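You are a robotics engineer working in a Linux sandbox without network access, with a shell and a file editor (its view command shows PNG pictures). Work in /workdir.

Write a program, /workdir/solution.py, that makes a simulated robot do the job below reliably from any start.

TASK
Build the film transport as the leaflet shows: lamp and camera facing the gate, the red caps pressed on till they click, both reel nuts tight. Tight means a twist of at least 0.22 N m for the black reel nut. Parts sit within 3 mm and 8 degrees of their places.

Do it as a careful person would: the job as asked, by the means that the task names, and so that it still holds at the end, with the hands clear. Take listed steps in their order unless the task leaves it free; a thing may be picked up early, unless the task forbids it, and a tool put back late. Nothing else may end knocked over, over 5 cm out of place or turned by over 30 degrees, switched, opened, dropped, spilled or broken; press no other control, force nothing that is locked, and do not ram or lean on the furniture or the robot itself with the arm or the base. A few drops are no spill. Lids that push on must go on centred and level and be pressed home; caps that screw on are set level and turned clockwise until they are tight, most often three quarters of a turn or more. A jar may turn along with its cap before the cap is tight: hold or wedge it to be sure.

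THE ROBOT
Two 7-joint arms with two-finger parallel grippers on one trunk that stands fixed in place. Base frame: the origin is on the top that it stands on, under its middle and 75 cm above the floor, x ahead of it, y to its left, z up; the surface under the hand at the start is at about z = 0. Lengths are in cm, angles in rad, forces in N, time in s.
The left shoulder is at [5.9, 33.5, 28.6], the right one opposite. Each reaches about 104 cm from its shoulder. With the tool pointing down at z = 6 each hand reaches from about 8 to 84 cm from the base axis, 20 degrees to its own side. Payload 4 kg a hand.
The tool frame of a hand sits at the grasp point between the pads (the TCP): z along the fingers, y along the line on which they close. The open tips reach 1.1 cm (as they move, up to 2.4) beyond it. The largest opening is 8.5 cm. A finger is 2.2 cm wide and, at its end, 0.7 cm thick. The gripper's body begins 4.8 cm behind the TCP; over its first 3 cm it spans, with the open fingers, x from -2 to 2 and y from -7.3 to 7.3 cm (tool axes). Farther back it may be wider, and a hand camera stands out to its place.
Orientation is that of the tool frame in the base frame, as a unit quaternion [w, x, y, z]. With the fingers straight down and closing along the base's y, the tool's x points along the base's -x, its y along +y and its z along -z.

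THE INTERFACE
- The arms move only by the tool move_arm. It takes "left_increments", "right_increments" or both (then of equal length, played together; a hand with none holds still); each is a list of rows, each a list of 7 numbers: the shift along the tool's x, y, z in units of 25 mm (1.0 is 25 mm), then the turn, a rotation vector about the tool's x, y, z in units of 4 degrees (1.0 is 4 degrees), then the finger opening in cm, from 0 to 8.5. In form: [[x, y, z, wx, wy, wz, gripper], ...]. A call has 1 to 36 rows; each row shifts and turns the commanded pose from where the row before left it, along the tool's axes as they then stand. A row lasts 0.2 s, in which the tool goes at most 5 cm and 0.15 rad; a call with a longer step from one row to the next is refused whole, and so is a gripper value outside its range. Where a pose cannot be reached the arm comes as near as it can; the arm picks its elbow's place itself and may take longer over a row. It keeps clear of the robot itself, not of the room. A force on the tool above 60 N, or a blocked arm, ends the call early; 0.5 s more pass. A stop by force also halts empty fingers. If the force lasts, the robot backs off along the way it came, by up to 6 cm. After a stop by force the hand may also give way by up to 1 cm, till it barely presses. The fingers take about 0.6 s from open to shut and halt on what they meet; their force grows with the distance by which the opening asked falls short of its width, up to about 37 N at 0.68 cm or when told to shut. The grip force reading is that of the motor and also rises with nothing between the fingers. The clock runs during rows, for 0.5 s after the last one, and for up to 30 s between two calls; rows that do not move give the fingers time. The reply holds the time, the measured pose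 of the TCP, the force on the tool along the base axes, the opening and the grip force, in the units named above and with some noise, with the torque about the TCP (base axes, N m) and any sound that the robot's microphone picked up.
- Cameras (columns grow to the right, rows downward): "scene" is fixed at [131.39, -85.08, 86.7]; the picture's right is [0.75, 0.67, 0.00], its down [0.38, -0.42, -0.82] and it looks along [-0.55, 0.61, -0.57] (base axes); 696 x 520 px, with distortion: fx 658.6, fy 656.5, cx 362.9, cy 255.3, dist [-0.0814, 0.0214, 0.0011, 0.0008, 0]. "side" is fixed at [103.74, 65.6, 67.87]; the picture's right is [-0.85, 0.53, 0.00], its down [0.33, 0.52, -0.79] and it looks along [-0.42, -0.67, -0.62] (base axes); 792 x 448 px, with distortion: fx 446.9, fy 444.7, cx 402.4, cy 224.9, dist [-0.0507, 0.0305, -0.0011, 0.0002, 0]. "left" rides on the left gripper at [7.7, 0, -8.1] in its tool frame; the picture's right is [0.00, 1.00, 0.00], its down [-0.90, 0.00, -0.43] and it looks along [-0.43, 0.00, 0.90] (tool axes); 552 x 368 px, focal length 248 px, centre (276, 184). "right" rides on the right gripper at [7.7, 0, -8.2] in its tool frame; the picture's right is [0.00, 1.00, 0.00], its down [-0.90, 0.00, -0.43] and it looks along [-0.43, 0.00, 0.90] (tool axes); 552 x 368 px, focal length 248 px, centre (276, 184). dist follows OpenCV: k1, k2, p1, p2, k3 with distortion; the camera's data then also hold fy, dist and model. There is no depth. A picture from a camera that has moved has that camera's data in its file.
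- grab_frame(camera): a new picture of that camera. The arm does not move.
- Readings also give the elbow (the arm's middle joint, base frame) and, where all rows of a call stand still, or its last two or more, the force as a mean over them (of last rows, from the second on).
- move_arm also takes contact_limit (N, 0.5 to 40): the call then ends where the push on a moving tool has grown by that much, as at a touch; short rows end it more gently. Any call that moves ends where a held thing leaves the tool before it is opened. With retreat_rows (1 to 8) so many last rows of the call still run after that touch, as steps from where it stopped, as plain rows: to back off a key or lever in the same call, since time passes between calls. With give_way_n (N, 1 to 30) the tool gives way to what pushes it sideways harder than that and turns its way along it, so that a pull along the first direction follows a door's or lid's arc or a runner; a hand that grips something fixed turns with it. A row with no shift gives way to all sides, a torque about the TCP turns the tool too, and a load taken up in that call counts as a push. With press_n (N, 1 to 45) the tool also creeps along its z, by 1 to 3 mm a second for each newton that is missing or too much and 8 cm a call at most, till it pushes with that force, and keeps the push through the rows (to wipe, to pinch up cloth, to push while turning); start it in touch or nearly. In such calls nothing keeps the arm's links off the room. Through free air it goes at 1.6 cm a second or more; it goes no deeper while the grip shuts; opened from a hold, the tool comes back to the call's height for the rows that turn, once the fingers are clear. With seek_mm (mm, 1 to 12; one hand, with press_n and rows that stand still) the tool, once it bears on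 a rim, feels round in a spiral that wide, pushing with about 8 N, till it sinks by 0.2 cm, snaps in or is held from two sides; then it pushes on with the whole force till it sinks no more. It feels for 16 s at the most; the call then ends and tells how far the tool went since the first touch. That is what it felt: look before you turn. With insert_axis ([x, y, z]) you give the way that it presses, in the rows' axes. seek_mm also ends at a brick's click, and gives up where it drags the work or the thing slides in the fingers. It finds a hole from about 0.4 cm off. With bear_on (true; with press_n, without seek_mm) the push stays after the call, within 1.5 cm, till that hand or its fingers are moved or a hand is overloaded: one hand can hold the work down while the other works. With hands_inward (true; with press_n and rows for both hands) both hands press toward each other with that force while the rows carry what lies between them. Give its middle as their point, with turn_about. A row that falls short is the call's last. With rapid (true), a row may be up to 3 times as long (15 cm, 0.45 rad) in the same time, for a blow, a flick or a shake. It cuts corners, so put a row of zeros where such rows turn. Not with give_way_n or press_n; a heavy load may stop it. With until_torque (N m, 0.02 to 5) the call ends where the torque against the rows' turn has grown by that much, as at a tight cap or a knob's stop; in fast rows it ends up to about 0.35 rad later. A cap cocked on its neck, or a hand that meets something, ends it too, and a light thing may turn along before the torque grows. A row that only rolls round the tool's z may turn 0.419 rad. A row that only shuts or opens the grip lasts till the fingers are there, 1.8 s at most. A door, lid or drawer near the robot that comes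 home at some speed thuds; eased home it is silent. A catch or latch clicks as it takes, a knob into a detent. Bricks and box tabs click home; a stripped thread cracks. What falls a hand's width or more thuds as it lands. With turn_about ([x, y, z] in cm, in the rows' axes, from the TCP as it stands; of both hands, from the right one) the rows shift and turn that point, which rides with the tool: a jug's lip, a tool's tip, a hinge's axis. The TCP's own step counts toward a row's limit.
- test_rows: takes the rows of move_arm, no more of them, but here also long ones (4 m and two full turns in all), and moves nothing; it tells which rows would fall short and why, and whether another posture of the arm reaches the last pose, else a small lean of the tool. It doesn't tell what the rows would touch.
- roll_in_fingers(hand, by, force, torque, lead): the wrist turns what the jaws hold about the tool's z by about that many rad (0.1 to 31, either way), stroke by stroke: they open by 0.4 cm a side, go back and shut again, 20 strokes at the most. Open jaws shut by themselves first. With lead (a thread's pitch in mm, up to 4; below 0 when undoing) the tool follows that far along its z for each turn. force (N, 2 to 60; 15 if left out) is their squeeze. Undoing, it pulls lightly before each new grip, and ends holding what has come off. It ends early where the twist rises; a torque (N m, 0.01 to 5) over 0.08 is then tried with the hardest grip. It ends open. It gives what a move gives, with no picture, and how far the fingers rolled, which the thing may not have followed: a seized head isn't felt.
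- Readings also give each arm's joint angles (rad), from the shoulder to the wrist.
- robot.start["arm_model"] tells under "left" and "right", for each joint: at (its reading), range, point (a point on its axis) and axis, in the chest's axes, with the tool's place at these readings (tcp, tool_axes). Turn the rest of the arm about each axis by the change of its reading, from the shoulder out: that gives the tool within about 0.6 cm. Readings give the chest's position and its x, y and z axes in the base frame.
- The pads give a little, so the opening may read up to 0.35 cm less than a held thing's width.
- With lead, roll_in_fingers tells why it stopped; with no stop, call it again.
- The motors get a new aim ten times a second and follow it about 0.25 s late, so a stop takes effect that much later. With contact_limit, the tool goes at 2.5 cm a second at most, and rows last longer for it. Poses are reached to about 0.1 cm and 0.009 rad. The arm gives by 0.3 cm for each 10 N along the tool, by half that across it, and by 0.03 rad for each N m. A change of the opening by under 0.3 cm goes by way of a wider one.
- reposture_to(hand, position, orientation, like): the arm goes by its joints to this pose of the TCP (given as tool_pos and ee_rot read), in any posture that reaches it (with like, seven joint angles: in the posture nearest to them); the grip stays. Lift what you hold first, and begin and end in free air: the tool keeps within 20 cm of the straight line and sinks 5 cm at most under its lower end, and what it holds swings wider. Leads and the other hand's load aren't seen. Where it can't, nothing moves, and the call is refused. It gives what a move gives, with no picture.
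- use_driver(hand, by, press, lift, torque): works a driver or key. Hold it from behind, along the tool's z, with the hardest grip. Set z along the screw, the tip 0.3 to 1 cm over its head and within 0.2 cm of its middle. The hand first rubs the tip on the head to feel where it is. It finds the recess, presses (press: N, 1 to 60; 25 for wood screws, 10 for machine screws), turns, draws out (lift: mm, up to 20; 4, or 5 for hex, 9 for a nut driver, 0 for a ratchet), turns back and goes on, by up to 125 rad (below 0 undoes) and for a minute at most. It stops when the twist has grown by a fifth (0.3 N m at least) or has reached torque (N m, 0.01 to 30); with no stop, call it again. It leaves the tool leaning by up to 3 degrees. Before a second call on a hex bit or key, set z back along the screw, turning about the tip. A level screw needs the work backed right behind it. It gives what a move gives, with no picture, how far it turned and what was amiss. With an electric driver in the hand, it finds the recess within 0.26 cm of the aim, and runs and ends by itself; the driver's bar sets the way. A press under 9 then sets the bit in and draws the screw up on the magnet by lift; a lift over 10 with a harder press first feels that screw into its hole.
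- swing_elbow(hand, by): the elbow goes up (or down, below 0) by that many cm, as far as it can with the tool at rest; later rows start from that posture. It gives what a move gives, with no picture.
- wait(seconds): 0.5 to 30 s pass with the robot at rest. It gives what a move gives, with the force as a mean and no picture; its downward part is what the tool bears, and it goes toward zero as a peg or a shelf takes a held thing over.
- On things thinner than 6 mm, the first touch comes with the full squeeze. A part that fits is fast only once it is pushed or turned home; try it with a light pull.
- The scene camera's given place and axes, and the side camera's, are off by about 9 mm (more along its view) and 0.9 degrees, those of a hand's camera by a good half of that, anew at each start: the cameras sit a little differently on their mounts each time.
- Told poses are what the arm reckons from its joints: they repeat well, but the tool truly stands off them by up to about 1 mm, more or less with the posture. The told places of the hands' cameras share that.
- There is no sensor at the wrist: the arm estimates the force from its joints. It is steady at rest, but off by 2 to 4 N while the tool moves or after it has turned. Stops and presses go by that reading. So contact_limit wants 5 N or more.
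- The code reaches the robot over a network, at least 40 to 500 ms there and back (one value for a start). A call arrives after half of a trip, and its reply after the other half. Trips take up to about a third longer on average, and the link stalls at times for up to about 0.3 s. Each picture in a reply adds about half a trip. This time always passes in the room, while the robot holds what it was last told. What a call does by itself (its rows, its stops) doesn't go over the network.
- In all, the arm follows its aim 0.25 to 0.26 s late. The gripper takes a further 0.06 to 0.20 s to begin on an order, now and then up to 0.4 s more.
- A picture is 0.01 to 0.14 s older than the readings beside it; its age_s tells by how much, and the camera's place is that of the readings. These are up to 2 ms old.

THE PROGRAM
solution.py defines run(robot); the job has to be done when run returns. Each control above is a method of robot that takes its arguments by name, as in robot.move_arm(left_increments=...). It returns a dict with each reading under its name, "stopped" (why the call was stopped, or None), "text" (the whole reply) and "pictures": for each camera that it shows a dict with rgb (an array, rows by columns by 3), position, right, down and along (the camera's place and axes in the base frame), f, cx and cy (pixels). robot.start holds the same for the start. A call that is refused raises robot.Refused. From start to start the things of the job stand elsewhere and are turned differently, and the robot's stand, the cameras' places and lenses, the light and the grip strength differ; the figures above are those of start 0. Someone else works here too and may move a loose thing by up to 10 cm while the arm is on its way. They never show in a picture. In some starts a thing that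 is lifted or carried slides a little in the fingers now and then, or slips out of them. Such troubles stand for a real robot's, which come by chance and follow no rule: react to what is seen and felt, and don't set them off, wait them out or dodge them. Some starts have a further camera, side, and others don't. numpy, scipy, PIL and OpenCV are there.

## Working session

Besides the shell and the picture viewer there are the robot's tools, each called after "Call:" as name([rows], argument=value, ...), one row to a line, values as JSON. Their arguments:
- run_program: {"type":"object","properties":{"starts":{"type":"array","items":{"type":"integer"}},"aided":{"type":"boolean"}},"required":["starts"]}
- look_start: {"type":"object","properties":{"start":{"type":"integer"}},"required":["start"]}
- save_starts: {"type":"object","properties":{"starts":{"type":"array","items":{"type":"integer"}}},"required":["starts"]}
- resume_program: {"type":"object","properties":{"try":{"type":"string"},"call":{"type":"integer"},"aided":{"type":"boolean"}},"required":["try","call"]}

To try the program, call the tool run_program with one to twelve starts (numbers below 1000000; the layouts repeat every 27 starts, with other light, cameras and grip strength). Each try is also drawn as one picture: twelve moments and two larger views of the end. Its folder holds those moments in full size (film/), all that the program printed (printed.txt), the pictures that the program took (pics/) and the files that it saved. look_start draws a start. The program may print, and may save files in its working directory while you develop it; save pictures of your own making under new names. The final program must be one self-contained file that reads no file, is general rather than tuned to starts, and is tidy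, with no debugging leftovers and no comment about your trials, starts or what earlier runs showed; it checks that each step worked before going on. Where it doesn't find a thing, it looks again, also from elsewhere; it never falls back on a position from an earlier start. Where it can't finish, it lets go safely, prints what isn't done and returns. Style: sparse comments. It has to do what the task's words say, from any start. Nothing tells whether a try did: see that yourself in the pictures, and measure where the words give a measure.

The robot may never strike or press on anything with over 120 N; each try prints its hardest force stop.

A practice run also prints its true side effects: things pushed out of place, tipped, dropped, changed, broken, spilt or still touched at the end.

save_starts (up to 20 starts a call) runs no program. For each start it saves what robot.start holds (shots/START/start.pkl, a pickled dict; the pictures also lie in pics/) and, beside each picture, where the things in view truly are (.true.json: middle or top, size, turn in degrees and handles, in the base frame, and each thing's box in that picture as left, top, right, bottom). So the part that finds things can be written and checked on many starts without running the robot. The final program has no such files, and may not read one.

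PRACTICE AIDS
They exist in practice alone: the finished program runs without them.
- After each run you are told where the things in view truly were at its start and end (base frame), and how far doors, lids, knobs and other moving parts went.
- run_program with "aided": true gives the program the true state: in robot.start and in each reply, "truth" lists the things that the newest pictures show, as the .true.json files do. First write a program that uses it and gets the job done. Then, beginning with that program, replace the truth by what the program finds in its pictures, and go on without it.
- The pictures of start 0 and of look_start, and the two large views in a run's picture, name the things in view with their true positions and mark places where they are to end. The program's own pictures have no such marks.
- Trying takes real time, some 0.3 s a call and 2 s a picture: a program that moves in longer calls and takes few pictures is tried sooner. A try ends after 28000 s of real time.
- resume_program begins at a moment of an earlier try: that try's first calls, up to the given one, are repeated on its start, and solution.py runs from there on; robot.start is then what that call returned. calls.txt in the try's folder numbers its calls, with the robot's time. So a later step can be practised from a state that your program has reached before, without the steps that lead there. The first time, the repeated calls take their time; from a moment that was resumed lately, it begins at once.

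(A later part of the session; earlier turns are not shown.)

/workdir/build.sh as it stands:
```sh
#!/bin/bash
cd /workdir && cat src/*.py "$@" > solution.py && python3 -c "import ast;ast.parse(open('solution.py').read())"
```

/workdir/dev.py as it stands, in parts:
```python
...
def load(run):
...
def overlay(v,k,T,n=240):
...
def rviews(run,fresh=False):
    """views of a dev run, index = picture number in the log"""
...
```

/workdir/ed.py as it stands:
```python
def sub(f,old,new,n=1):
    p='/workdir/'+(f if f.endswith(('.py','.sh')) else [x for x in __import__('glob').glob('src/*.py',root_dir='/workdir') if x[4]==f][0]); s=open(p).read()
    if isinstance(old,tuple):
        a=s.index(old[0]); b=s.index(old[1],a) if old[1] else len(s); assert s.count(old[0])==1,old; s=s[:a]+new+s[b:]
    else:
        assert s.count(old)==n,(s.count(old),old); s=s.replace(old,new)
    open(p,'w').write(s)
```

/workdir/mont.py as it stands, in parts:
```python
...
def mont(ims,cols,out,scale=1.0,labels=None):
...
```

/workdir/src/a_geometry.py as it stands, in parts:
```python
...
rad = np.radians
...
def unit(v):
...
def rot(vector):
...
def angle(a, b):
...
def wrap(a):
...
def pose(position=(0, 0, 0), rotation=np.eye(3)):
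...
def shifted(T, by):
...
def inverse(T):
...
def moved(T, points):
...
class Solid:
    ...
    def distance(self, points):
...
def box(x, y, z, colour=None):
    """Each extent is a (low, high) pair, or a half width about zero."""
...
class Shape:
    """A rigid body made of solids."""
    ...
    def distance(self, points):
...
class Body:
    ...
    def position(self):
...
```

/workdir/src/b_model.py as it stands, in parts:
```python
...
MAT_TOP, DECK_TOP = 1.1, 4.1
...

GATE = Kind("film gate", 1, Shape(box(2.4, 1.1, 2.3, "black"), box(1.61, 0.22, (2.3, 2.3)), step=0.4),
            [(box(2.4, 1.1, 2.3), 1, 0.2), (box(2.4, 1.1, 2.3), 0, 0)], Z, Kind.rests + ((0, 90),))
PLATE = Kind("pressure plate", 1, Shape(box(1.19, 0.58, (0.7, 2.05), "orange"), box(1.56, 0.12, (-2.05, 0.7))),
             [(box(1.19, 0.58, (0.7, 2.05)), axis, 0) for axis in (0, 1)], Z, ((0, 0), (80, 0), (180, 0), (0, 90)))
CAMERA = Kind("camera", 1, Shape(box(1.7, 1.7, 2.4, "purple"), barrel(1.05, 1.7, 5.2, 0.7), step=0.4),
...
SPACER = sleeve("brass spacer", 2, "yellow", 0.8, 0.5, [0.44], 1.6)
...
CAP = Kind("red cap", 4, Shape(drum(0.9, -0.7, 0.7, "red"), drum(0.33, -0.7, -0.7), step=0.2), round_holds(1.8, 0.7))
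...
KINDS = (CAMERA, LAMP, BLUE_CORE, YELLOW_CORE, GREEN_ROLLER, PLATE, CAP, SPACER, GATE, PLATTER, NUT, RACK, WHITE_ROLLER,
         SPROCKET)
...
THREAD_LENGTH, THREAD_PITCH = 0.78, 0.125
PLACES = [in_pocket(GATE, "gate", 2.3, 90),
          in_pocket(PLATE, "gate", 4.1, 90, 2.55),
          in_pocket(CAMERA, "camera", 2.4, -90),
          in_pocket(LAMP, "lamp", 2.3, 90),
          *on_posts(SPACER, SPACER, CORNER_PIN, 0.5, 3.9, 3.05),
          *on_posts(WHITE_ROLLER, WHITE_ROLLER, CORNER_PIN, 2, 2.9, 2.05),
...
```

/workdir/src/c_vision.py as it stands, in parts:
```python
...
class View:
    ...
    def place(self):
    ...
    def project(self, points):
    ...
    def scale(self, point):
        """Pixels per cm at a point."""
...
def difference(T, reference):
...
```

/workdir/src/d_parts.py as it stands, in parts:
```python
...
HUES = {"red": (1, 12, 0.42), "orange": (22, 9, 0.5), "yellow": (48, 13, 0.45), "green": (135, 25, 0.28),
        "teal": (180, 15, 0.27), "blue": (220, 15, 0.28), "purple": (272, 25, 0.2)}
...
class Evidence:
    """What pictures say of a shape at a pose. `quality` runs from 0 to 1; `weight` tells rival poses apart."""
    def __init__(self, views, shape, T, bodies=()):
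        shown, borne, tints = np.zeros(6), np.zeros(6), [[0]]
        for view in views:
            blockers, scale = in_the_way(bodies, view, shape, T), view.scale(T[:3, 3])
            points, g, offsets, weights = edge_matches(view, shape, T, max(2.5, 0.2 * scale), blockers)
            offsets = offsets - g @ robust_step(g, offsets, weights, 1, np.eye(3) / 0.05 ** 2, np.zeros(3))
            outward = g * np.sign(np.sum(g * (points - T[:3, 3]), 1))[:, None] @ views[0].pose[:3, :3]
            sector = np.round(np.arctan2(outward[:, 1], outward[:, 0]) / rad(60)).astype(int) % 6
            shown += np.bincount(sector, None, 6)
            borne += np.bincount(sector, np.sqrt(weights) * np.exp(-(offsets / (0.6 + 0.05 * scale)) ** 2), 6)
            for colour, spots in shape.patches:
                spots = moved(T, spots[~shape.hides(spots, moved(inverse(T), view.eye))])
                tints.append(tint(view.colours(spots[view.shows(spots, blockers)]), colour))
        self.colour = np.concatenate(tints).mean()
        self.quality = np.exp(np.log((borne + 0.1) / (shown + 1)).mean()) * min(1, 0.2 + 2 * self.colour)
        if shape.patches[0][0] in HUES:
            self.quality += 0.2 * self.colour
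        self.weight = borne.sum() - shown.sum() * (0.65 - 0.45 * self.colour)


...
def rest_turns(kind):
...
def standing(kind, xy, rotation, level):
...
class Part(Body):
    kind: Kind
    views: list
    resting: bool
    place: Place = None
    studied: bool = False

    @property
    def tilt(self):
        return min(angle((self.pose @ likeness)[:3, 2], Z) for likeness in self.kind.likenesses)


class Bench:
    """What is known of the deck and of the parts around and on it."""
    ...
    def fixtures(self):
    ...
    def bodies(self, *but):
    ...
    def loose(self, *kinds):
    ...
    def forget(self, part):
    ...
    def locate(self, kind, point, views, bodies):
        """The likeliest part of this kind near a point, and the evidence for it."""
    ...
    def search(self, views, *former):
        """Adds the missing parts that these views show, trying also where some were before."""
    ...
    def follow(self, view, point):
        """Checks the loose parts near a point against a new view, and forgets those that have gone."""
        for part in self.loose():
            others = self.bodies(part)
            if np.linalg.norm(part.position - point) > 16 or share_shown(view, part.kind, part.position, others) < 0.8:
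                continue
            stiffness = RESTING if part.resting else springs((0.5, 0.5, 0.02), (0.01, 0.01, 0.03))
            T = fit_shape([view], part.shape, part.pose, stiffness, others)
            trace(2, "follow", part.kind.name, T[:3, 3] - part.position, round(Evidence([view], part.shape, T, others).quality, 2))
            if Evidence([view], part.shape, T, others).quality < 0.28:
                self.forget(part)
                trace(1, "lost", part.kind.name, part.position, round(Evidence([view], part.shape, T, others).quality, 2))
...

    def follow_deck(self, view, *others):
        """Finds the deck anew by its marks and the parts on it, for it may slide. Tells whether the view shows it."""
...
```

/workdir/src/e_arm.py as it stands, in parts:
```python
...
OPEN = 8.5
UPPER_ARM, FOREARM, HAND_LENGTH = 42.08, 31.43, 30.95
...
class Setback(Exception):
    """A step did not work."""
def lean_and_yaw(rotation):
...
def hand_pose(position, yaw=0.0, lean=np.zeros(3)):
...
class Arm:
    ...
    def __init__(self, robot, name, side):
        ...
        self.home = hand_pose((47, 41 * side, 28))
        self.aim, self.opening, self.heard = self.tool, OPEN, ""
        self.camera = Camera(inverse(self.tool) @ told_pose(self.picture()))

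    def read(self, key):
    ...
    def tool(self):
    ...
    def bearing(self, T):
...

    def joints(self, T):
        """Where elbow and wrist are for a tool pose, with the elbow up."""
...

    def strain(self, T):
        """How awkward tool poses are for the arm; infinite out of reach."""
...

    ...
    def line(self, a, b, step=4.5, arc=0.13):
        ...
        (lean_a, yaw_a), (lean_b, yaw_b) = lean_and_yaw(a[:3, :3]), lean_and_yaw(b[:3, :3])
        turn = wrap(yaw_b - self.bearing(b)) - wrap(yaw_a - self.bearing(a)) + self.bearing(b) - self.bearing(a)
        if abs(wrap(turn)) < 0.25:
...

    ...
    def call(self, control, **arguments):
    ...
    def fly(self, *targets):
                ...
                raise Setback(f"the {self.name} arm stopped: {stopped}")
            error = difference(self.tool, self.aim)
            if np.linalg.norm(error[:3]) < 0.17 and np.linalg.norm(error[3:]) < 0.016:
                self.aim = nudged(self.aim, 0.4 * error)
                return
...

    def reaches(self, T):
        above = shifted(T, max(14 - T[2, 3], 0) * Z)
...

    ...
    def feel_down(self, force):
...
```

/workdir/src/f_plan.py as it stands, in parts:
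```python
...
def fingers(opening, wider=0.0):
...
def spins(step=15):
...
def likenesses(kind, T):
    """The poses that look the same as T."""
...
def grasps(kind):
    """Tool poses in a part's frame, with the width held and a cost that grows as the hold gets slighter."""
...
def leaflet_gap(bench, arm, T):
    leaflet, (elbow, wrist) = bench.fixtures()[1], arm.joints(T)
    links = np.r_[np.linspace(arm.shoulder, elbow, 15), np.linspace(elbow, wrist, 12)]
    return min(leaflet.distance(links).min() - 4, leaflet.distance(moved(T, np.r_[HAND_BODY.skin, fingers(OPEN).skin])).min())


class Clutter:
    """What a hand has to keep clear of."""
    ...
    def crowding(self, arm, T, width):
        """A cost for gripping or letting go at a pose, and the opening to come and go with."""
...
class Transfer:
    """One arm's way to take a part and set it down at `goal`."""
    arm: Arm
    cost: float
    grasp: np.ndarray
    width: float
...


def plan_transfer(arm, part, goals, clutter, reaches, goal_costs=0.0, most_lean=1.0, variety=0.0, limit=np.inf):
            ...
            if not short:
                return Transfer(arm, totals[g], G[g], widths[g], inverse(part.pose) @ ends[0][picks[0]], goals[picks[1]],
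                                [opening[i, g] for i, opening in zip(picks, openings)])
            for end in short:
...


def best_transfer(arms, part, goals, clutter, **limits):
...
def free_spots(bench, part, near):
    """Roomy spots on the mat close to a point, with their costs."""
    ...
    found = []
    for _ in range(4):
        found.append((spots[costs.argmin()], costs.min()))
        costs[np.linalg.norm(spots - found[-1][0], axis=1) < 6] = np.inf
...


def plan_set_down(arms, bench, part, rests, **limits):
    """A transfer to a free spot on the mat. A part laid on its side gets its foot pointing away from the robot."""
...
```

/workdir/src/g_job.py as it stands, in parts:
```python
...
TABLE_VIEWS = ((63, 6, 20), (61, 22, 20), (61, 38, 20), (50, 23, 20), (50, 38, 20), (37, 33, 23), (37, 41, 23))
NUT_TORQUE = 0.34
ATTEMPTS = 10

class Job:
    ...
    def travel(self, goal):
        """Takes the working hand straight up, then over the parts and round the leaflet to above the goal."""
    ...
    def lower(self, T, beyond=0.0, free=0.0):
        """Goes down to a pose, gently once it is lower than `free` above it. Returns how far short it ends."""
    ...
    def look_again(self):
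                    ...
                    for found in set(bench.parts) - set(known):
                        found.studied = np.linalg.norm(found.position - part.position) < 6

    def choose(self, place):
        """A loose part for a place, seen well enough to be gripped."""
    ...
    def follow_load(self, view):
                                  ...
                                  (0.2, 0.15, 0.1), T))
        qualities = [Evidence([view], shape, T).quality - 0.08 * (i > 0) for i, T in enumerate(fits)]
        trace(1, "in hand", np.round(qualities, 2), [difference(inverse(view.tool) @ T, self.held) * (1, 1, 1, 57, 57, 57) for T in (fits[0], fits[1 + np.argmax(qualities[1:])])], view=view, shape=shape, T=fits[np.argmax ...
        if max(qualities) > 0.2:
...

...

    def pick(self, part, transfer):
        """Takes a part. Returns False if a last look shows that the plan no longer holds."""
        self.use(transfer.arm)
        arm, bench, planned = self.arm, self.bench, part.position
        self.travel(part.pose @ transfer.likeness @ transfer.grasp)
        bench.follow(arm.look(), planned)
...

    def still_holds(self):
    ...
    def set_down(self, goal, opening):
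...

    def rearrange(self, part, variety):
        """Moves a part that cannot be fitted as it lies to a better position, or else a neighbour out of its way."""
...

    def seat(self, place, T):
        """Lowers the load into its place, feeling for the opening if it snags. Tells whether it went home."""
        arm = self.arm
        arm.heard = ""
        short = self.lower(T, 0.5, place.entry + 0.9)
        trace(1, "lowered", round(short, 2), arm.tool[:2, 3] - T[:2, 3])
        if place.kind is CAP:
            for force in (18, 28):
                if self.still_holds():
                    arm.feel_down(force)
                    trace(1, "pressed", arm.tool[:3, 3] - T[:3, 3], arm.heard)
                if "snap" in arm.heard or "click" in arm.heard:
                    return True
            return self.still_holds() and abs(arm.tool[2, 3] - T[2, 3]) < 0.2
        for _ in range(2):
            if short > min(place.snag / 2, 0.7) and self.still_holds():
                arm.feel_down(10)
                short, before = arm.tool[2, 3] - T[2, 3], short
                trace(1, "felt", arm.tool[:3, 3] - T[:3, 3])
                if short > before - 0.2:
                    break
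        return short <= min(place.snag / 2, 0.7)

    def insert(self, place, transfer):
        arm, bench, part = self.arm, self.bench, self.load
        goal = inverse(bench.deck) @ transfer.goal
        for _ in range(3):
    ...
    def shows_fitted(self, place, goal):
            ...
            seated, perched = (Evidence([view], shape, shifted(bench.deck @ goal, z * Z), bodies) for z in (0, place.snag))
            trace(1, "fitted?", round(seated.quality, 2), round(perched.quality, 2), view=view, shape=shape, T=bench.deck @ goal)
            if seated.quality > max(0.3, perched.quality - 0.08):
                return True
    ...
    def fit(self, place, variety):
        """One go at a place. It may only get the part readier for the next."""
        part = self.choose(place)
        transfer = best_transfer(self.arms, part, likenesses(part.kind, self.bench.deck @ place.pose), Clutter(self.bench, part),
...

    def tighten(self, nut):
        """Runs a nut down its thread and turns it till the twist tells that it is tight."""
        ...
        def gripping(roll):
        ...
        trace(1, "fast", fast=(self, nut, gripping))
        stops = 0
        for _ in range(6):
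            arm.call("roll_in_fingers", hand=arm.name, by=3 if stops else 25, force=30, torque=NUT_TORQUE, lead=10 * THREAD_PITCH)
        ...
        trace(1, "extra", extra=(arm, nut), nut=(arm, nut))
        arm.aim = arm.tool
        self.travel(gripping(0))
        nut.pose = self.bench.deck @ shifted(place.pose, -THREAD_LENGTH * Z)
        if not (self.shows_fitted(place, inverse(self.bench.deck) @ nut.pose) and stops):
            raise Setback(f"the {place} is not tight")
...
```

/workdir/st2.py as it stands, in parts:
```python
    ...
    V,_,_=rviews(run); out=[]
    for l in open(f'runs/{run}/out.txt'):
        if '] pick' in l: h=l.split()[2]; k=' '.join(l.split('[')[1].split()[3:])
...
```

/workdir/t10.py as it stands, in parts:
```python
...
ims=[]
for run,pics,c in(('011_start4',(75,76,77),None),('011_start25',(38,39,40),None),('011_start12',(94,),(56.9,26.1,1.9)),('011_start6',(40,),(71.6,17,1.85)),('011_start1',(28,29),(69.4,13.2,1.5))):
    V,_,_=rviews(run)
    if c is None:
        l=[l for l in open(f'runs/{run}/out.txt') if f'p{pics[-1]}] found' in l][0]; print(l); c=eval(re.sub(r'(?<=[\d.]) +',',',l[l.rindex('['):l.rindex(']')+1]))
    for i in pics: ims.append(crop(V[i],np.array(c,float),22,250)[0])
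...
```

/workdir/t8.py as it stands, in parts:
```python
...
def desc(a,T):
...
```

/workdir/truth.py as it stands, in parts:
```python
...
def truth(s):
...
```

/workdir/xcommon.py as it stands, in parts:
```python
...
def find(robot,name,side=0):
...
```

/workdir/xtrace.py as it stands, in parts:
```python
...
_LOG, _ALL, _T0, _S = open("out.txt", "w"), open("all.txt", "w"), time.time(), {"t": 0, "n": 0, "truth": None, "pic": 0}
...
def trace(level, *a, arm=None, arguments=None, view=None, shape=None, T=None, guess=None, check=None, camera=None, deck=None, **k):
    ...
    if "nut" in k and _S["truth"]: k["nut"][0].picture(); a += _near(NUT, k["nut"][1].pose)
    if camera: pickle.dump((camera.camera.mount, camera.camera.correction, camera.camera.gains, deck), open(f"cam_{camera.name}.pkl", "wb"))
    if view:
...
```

```bash
cd /workdir && python3 - <<'E'
from ed import sub
# model
sub('b','''Shape(box(2.4, 1.1, 2.3, "black"), box(1.61, 0.22, (2.3, 2.3)), step=0.4),''','''Shape(box(2.4, 1.1, 2.3, "black"), box(1.61, 0.22, (2.3, 2.3)), box(2.4, 1.1, (-0.25, -0.25)),
                                  *[box(0.5, (y, y), (0.42, 1.18)) for y in (-1.1, 1.1)], step=0.4),''')
sub('b','''             [(box(1.19, 0.58, (0.7, 2.05)), axis, 0) for axis in (0, 1)], Z, ((0, 0), (80, 0), (180, 0), (0, 90)))''','''             [(box(1.19, 0.58, (0.7, 2.05)), axis, 0) for axis in (0, 1)] + [(box(1.56, 0.12, (-0.4, 0.7)), 0, 3)],
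             Z, ((0, 0), (80, 0), (180, 0), (0, 90)))''')
# arm
sub('e',('    def joints(self, T):','    def strain('),'''    def roll(self, T):
        """The wrist's turn from its middle. Near the present pose it may be over a half turn."""
        roll = wrap(lean_and_yaw(T[:3, :3])[1] - self.bearing(T))
        wound = -self.read("joint angles")[6] if angle(T[:3, 0], self.aim[:3, 0]) < 0.3 and abs(roll) > 2 else 0
        return wound + wrap(roll - wound)

    def joints(self, T, swivel=0.0):
        """Where elbow and wrist are for a tool pose, with the elbow swung this far from its highest."""
        wrist = T[..., :3, 3] - HAND_LENGTH * T[..., :3, 2]
        span, out = np.linalg.norm(wrist - self.shoulder, axis=-1, keepdims=True), unit(wrist - self.shoulder)
        along = np.minimum((span ** 2 + UPPER_ARM ** 2 - FOREARM ** 2) / (2 * span), UPPER_ARM)
        up = unit(Z - out * out[..., 2:])
        aside = np.sqrt(UPPER_ARM ** 2 - along ** 2) * (up * np.cos(swivel) + np.cross(out, up) * np.sin(swivel))
        return self.shoulder + along * out + aside, wrist

''')
sub('e','turn = wrap(yaw_b - self.bearing(b)) - wrap(yaw_a - self.bearing(a)) + self.bearing(b) - self.bearing(a)','turn = self.roll(b) - self.roll(a) + self.bearing(b) - self.bearing(a)')
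sub('e','''            error = difference(self.tool, self.aim)
            if np.linalg.norm(error[:3]) < 0.17 and np.linalg.norm(error[3:]) < 0.016:
''','''            error = difference(self.tool, self.aim)
            if not self.lift_elbow() and np.linalg.norm(error[:3]) < 0.17 and np.linalg.norm(error[3:]) < 0.016:
''')
sub('e','    def reaches(self, T):','''    def lift_elbow(self):
        """Takes the elbow back up once it has drifted aside. Tells whether it rose."""
        height = self.read("elbow")[2]
        sag = self.joints(self.tool)[0][2] - height
        if sag > 2.5:
            self.call("swing_elbow", hand=self.name, by=float(sag))
            trace(1, "elbow", round(sag, 1), round(self.read("elbow")[2] - height, 1), self.read("joint angles").round(1), difference(self.tool, self.aim))
        return self.read("elbow")[2] > height + 0.5

    def reaches(self, T):''')
# plan
sub('f','''    leaflet, (elbow, wrist) = bench.fixtures()[1], arm.joints(T)
    links = np.r_[np.linspace(arm.shoulder, elbow, 15), np.linspace(elbow, wrist, 12)]
    return min(leaflet.distance(links).min() - 4,''','''    leaflet, (elbow, wrist) = bench.fixtures()[1], arm.joints(T, np.c_[[-0.45, 0, 0.45]])
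    links = np.r_[np.linspace(arm.shoulder, elbow, 15), np.linspace(elbow, wrist, 12)]
    return min(leaflet.distance(links).min() - 5,''')
sub('f','    for _ in range(4):\n        found.append((spots','    for _ in range(5):\n        found.append((spots')
sub('f',('def plan_set_down(',None),'''def awkwardness(arms, clutter, T):
    """A cost for coming at a lying part from its top end, as it takes to stand it up."""
    way = unit(-T[:3, 2] * (1, 1, 0))
    hands = [(arm, hand_pose(T[:3, 3] + 2.5 * (Z - way), np.arctan2(way[1], way[0]) + flip, np.cross(way, Z) * rad(50)))
             for arm in arms for flip in (0, np.pi)]
    return min([arm.strain(H) + clutter.crowding(arm, H, 3.0)[0] for arm, H in hands if arm.strain(H) < 7], default=np.inf)


def plan_set_down(arms, bench, part, rests, **limits):
    """A transfer to a free spot on the mat. A small part that is turned over may have to be let go just above it."""
    near = np.array([min(part.position[0], 54), 26 * np.sign(part.position[1] - bench.deck[1, 3]) + bench.deck[1, 3], 0])
    clutter, goals, costs = Clutter(bench, part), [], []
    for (spot, cost), rest, spin in itertools.product(free_spots(bench, part, near), rests, spins(20)):
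        goal = likenesses(part.kind, standing(part.kind, spot[:2], spin[:3, :3] @ rest, MAT_TOP))
        if abs(rest[2, 2]) < 0.5:
            cost += awkwardness(arms, clutter, goal[0])
        for T, height in itertools.product(goal[::len(goal) // len(part.kind.likenesses)], (0, 0.35, 0.7)):
            if np.isfinite(cost) and (height == 0 or part.shape.size < 1.8):
                goals.append(shifted(T, height * Z))
                costs.append(cost + 2 * height)
    if goals:
        return best_transfer(arms, part, np.array(goals), clutter, goal_costs=np.array(costs), **limits)


def plan_rearrangement(arms, bench, part, **limits):
    """A transfer that makes a part easier to fit: it stands it up, lays it handily, or clears a neighbour away."""
    upright, *others = rest_turns(part.kind)
    options = [(part, [] if part.kind is PLATE else [upright]), (part, [rest for rest in others if abs(rest[2, 2]) < 0.5])]
    gaps = {other: other.distance(moved(part.pose, part.shape.skin)).min() for other in bench.loose()
            if other is not part and other.kind.holds}
    options += [(other, rest_turns(other.kind)[other.kind is PLATE:]) for other in sorted(gaps, key=gaps.get) if gaps[other] < 3]
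    for mover, rests in options:
        transfer = plan_set_down(arms, bench, mover, rests, **limits)
        if transfer:
            return transfer


''')
sub('f','''    arm: Arm
    cost: float''','''    arm: Arm
    part: Part
    cost: float''')
sub('f','return Transfer(arm, totals[g], G[g], widths[g], inverse(part.pose) @ ends[0][picks[0]], goals[picks[1]],\n                                [','return Transfer(arm, part, totals[g], G[g], widths[g], inverse(part.pose) @ ends[0][picks[0]],\n                                goals[picks[1]], [')
# job
sub('g',('    def rearrange(self','    def seat('),'')
sub('g','''    def pick(self, part, transfer):''','''    def pick(self, transfer):''')
sub('g','''        arm, bench, planned = self.arm, self.bench, part.position
''','''        arm, bench, part, planned = self.arm, self.bench, transfer.part, transfer.part.position
''')
sub('g',('        part = self.choose(place)','    def tighten('),'''        part, bench, limits = self.choose(place), self.bench, {"reaches": self.reaches, "variety": variety}
        trace(2, "plan", bench=(bench, part, place))
        transfer = best_transfer(self.arms, part, likenesses(part.kind, bench.deck @ place.pose), Clutter(bench, part),
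                                 most_lean=1.0 if part.kind is PLATE else 0.6, **limits)
        if transfer:
            if self.pick(transfer):
                self.insert(place, transfer)
            return
        transfer = plan_rearrangement(self.arms, bench, part, **limits)
        if not transfer:
            bench.forget(part)
            raise Setback(f"the {part.kind.name} cannot be gripped where it lies")
        trace(1, "rearrange", transfer.part.kind.name, transfer.goal[:3, 3], transfer.goal[:3, 2])
        if self.pick(transfer):
            self.set_down(transfer.goal, transfer.openings[1])

''')
sub('g',('    def seat(self','    def insert('),'''    def seat(self, place, T):
        """Lowers the load into its place, feeling for the opening if it snags. Tells whether it went home."""
        arm, play = self.arm, min(place.snag / 2, 0.7)
        arm.heard = ""
        short = self.lower(shifted(T, np.median(arm.misses, 0)), 0.5, place.entry + 0.9)
        trace(1, "lowered", round(short, 2), arm.tool[:2, 3] - T[:2, 3], np.median(arm.misses, 0)[:2])
        if place.kind is CAP:
            for force in (18, 28):
                if self.still_holds():
                    arm.feel_down(force)
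                    trace(1, "pressed", arm.tool[:3, 3] - T[:3, 3], arm.heard)
                if "snap" in arm.heard or "click" in arm.heard:
                    return True
            return self.still_holds() and abs(arm.tool[2, 3] - T[2, 3]) < 0.2
        for _ in range(2):
            if short > play and self.still_holds():
                arm.feel_down(10)
                short, before = arm.tool[2, 3] - T[2, 3], short
                trace(1, "felt", arm.tool[:3, 3] - T[:3, 3])
                if short > before - 0.2:
                    break
        if short <= play:
            arm.misses.append(np.clip((arm.tool - T)[:3, 3] * (1, 1, 0), -0.25, 0.25))
        return short <= play

''')
sub('e','''        self.aim, self.opening, self.heard = self.tool, OPEN, ""
''','''        self.aim, self.opening, self.heard = self.tool, OPEN, ""
        self.misses = [np.zeros(3)]
''')
sub('g','''        qualities = [Evidence([view], shape, T).quality - 0.08 * (i > 0) for i, T in enumerate(fits)]
''','''        slid = [np.linalg.norm(view.project(T[:3, 3]) - view.project(fits[0][:3, 3])) > 0.15 * view.scale(T[:3, 3])
                or angle(T[:3, 2], fits[0][:3, 2]) > rad(7) for T in fits]
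        qualities = [Evidence([view], shape, T).quality - (0 if T is fits[0] else 0.1 if far else 1) for T, far in zip(fits, slid)]
''')
sub('g','''                        found.studied = np.linalg.norm(found.position - part.position) < 6
''','''                        found.studied = np.linalg.norm(found.position - part.position) < 6
                        found.confirmed = np.linalg.norm(found.position - part.position) < 0.5
''')
sub('d','    studied: bool = False\n','    studied: bool = False\n    confirmed: bool = False\n')
sub('d',('            trace(2, "follow"','    def follow_deck'),'''            evidence = Evidence([view], part.shape, T, others)
            trace(2, "follow", part.kind.name, T[:3, 3] - part.position, round(evidence.quality, 2), round(evidence.colour, 2))
            if not (evidence.present or part.confirmed):
                self.forget(part)
                trace(1, "lost", part.kind.name, part.position, round(evidence.quality, 2), round(evidence.colour, 2))
            elif evidence.quality > 0.3 and np.linalg.norm(part.position - point) < 7:
                part.pose = T

''')
sub('d','''        self.weight = borne.sum()''','''        self.present = self.quality > 0.28 or (self.colour > 0.6 and shape.patches[0][0] in (*HUES, "black"))
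        self.weight = borne.sum()''')
sub('g','if seated.quality > max(0.3, perched.quality - 0.08):','if seated.present and seated.quality > max(0.2, perched.quality - 0.08):')
sub('g','round(seated.quality, 2), round(perched.quality, 2),','round(seated.quality, 2), round(perched.quality, 2), round(seated.colour, 2),')
sub('g',('        stops = 0\n','        arm.aim = arm.tool\n        self.travel(gripping'),'''        for torque in NUT_TORQUES:
            arm.call("roll_in_fingers", hand=arm.name, by=15, force=30, torque=torque, lead=10 * THREAD_PITCH)
            trace(1, "rolled", arm.reply["text"][arm.reply["text"].find("fingers rolled"):].replace("\\n", "; "), round(arm.tool[2, 3] - gripping(0)[2, 3], 2), arm.read("joint angles").round(1))
            tight = "rose to the torque" in arm.reply["text"]
            arm.lift_elbow()
            if tight:
                break
''')
sub('g','nut.pose) and stops):','nut.pose) and tight):')
sub('g','NUT_TORQUE = 0.34\nATTEMPTS = 10','NUT_TORQUES = (0.34, 0.34, 0.34, 0.3, 0.26)\nATTEMPTS = 16')
sub('xtrace.py','    if camera:','''    if "bench" in k:
        b, p, pl = k["bench"]; pickle.dump((b.deck, [(q.kind.name, q.pose, q.place and PLACES.index(q.place)) for q in b.parts], b.parts.index(p), PLACES.index(pl)), open(f"dbg/bench{_S['pic']:03d}.pkl", "wb"))
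    if camera:''')
E
mkdir -p benches && cat > mkbench.py <<'E'
from dev import *
for run in sys.argv[1:]:
    V,c,decks=rviews(run); b=Bench(decks['right']); b.search([V[i] for i in range(3,25)])
    pickle.dump((b.deck,[(q.kind.name,q.pose,None) for q in b.parts],0,0),open(f'benches/{int(run.split("start")[1])%27}.pkl','wb'))
E
cat > sim.py <<'E'
from t8 import *
K={k.name:k for k in KINDS}
def loadb(f):
    deck,P,i,j=pickle.load(open(f,'rb')); b=Bench(deck); b.parts=[Part(K[n].shape,T,K[n],[],True,None if p is None else PLACES[p]) for n,T,p in P]; return b,b.parts[i],PLACES[j]
def d(tr): return f"{tr.arm.name[0]} cost {tr.cost:.1f} {desc(tr.arm,tr.part.pose@tr.likeness@tr.grasp)} | {desc(tr.arm,tr.goal@tr.grasp)} w {tr.width}"
def solve(b,p,pl,show=6.5):
    lim=dict(reaches=lambda a,T:True); out=[]; t=time.time(); head=f'{pl} {p.position.round(1)} tilt {np.degrees(p.tilt):.0f}'
    for n in range(6):
        tr=best_transfer(arms,p,likenesses(p.kind,b.deck@pl.pose),Clutter(b,p),most_lean=1 if p.kind is PLATE else .6,**lim)
        if tr:
            if tr.cost>show or out: out.append('fit '+d(tr))
            break
        tr=plan_rearrangement(arms,b,p,**lim)
        if not tr: out.append('STUCK'); break
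        out.append(f'{tr.part.kind.name}->{tr.goal[:3,3].round(1)} z{tr.goal[:3,2].round(1)} '+d(tr)); tr.part.pose=standing(tr.part.kind,tr.goal[:2,3],tr.goal[:3,:3],MAT_TOP)
    else: out.append('LOOP')
    return f'  {head} {time.time()-t:.0f}s',out
if __name__=='__main__':
  for s in sys.argv[1:]:
    b,_,_=loadb(f'benches/{s}.pkl'); print('==',s,flush=True)
    for pl in PLACES:
        p=min(b.loose(pl.kind),key=lambda p:-p.position[1]*np.sign(pl.pose[1,3])); h,out=solve(b,p,pl)
        if out: print(h,*out,sep='\n      ',flush=True)
        p.pose=b.deck@pl.pose; p.place=pl
E
export OMP_NUM_THREADS=1 OPENBLAS_NUM_THREADS=1; (python3 mkbench.py 011_start{1,3,4,6} &  python3 mkbench.py 011_start{25,12,5}; wait); (python3 sim.py 1 3 > v/o1 & python3 sim.py 4 25 > v/o2; wait); cat v/o1 v/o2
```

```text
== 1
  pressure plate [69.5 13.3  1.6] tilt 80 2s
      pressure plate->[54.6 22.   1.6] z[-0.6  0.8  0.2] l cost 11.9 lean 5 roll 15 span 64 | lean 5 roll -37 span 48 w 3.12
      fit l cost 10.9 lean 50 roll -39 span 33 | lean 30 roll -142 span 49 w 2.38
== 3
  pressure plate [63.  15.7  1.6] tilt 80 1s
      pressure plate->[52.7 18.   1.6] z[0.3 0.9 0.2] l cost 8.6 lean 3 roll 29 span 60 | lean 3 roll 87 span 50 w 2.38
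      fit l cost 10.4 lean 50 roll -95 span 57 | lean 30 roll -143 span 49 w 2.38
  white roller on the right [ 46.8 -39.6   1.3] tilt 90 1s
      white roller->[ 44.8 -26.    2.1] z[0. 0. 1.] r cost 10.1 lean 53 roll 98 span 52 | lean 38 roll -89 span 44 w 2.5
      fit r cost 0.8 lean 0 roll -1 span 40 | lean 0 roll -19 span 57 w 2.5
  red cap on the left [72.6 12.8  0.9] tilt 90 2s
      red cap->[52.7 18.   2. ] z[0.3 0.9 0. ] l cost 6.5 lean 8 roll 9 span 66 | lean 8 roll 89 span 49 w 1.8
      red cap->[52.7 18.   2.5] z[0. 0. 1.] l cost 11.8 lean 53 roll -93 span 57 | lean 38 roll 57 span 63 w 1.8
      fit l cost 1.4 lean 0 roll -2 span 50 | lean 0 roll 0 span 60 w 1.8
== 4
  red cap on the right [ 65.5 -43.4   0.9] tilt 90 1s
      red cap->[ 57.6 -33.    2.5] z[0. 0. 1.] r cost 12.6 lean 53 roll 96 span 69 | lean 38 roll -59 span 64 w 1.8
      fit r cost 1.4 lean 0 roll -1 span 52 | lean 0 roll -12 span 60 w 1.8
== 25
  brass spacer on the left [76.7 -1.1  0.8] tilt 73 0s
      STUCK
  white roller on the left [64.6 28.7  1.3] tilt 90 1s
      white roller->[65.3 19.   2.1] z[ 0. -0. -1.] l cost 11.3 lean 53 roll 100 span 68 | lean 38 roll 92 span 63 w 2.5
      fit l cost 0.9 lean 0 roll 4 span 61 | lean 0 roll -18 span 65 w 2.5
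  white roller on the right [ 76.8 -30.3   1.7] tilt 31 1s
      white roller->[ 48.1 -37.    2.1] z[0. 0. 1.] r cost 6.2 lean 14 roll -3 span 64 | lean 45 roll 46 span 31 w 2.5
      fit r cost 0.8 lean 0 roll -0 span 43 | lean 0 roll -12 span 60 w 2.5
```

```bash
cd /workdir && python3 - <<'E'
from sim import *
from truth import truth
print([ (t['centre'],t['tilt'],t.get('size')) for t in (truth(25).values() if isinstance(truth(25),dict) else truth(25)) if 'spacer' in t['name']])
b,_,_=loadb('benches/25.pkl'); p=max(b.loose(SPACER),key=lambda p:p.position[0]); print(p.pose,b.deck[:3,3])
V,_,_=rviews('011_start25'); b.parts.remove(p); p=b.locate(SPACER,p.position,[V[i] for i in(38,39,40)],b.bodies())[0]; b.parts.append(p); print(p.pose)
c=Clutter(b,p); G,w,co=grasps(SPACER); L=likenesses(SPACER,p.pose); R=[]
for a in arms:
  for i,l in enumerate(L):
    T=l@G; s=a.strain(T)
    for g in np.flatnonzero(np.isfinite(s)&(np.abs(T[:,2,1])<.1)):
        R.append((round(c.ground.distance(moved(T[g],fingers(w[g],.9).skin)).min(),2),a.name,desc(a,T[g]),w[g],round(co[g],1),c.crowding(a,T[g],w[g])[0]))
for r in sorted(R,reverse=True)[:5]: print(*r)
print(solve(b,p,PLACES[4]))
E
```

```text
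[([74.9, -5.4, 1.6], 0, [1.6, 1.6, 1.0]), ([76.8, -1.0, 0.7], 90, [1.6, 1.6, 1.0])]
[[-0.801  0.586 -0.12  76.717]
 [ 0.086  0.311  0.947 -1.093]
 [ 0.592  0.748 -0.3    0.84 ]
 [ 0.     0.     0.     1.   ]] [57.076 -7.994  0.   ]
[[-0.094  0.    -0.996 76.722]
 [-0.996  0.001  0.094 -1.012]
 [ 0.001  1.     0.     0.785]
 [ 0.     0.     0.     1.   ]]
0.22 right lean 23 roll 150 span 67 1.6 2.0 1.3210833186691153
0.22 right lean 23 roll 150 span 67 1.6 2.0 1.3210833186691056
0.22 right lean 23 roll 150 span 67 1.6 1.1 1.5053831423695718
0.22 right lean 23 roll 150 span 67 1.6 1.1 1.505383142369567
0.22 right lean 23 roll -30 span 67 1.6 2.0 0.6839523687237006
('  brass spacer on the left [76.7 -1.   0.8] tilt 90 3s', ['brass spacer->[50.  13.   1.9] z[0.6 0.8 0. ] r cost 11.4 lean 23 roll -30 span 67 | lean 23 roll 4 span 52 w 1.6', 'brass spacer->[50.  13.   2.3] z[ 0. -0. -1.] l cost 13.7 lean 53 roll -107 span 61 | lean 38 roll 63 span 60 w 1.6', 'fit l cost 2.1 lean 0 roll 5 span 49 | lean 0 roll -3 span 65 w 1.6'])
```

```bash
cd /workdir && python3 - <<'E'
from dev import *
import re
ims=[]
for run,pics in(('011_start4',(28,31,35)),('011_start12',(27,32,37,42))):
  V,_,decks=rviews(run); b=Bench(decks['right'])
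  for p in pics:
    l=[l for l in open(f'runs/{run}/out.txt') if f'p{p}] found film' in l][0]; c=np.array(eval(re.sub(r'(?<=[\d.]) +',',',l[l.rindex('['):l.rindex(']')+1])))
    vs=[V[i] for i in(p-2,p-1,p)]; q,e=b.locate(GATE,c,vs,b.bodies()); f=Evidence(q.views,GATE.shape,q.pose@pose(rotation=rot(X*np.pi)),b.bodies())
    print(p,q.pose[:3,2].round(1),round(e.quality,2),round(e.weight),round(f.weight)); ims.append(overlay(q.views[0],GATE,q.pose,200))
mont(ims,7,'v/a.png')
E
./build.sh xtrace.py
```

```text
28 [0.4 0.9 0. ] 0.68 139 122
31 [0.4 0.9 0. ] 0.64 173 123
35 [-0. -0.  1.] 0.49 91 66
27 [-0.1 -1.  -0. ] 0.72 161 119
32 [-0. -0. -1.] 0.61 146 137
37 [-0.8  0.6  0. ] 0.71 172 125
42 [ 0. -0.  1.] 0.74 156 118
```

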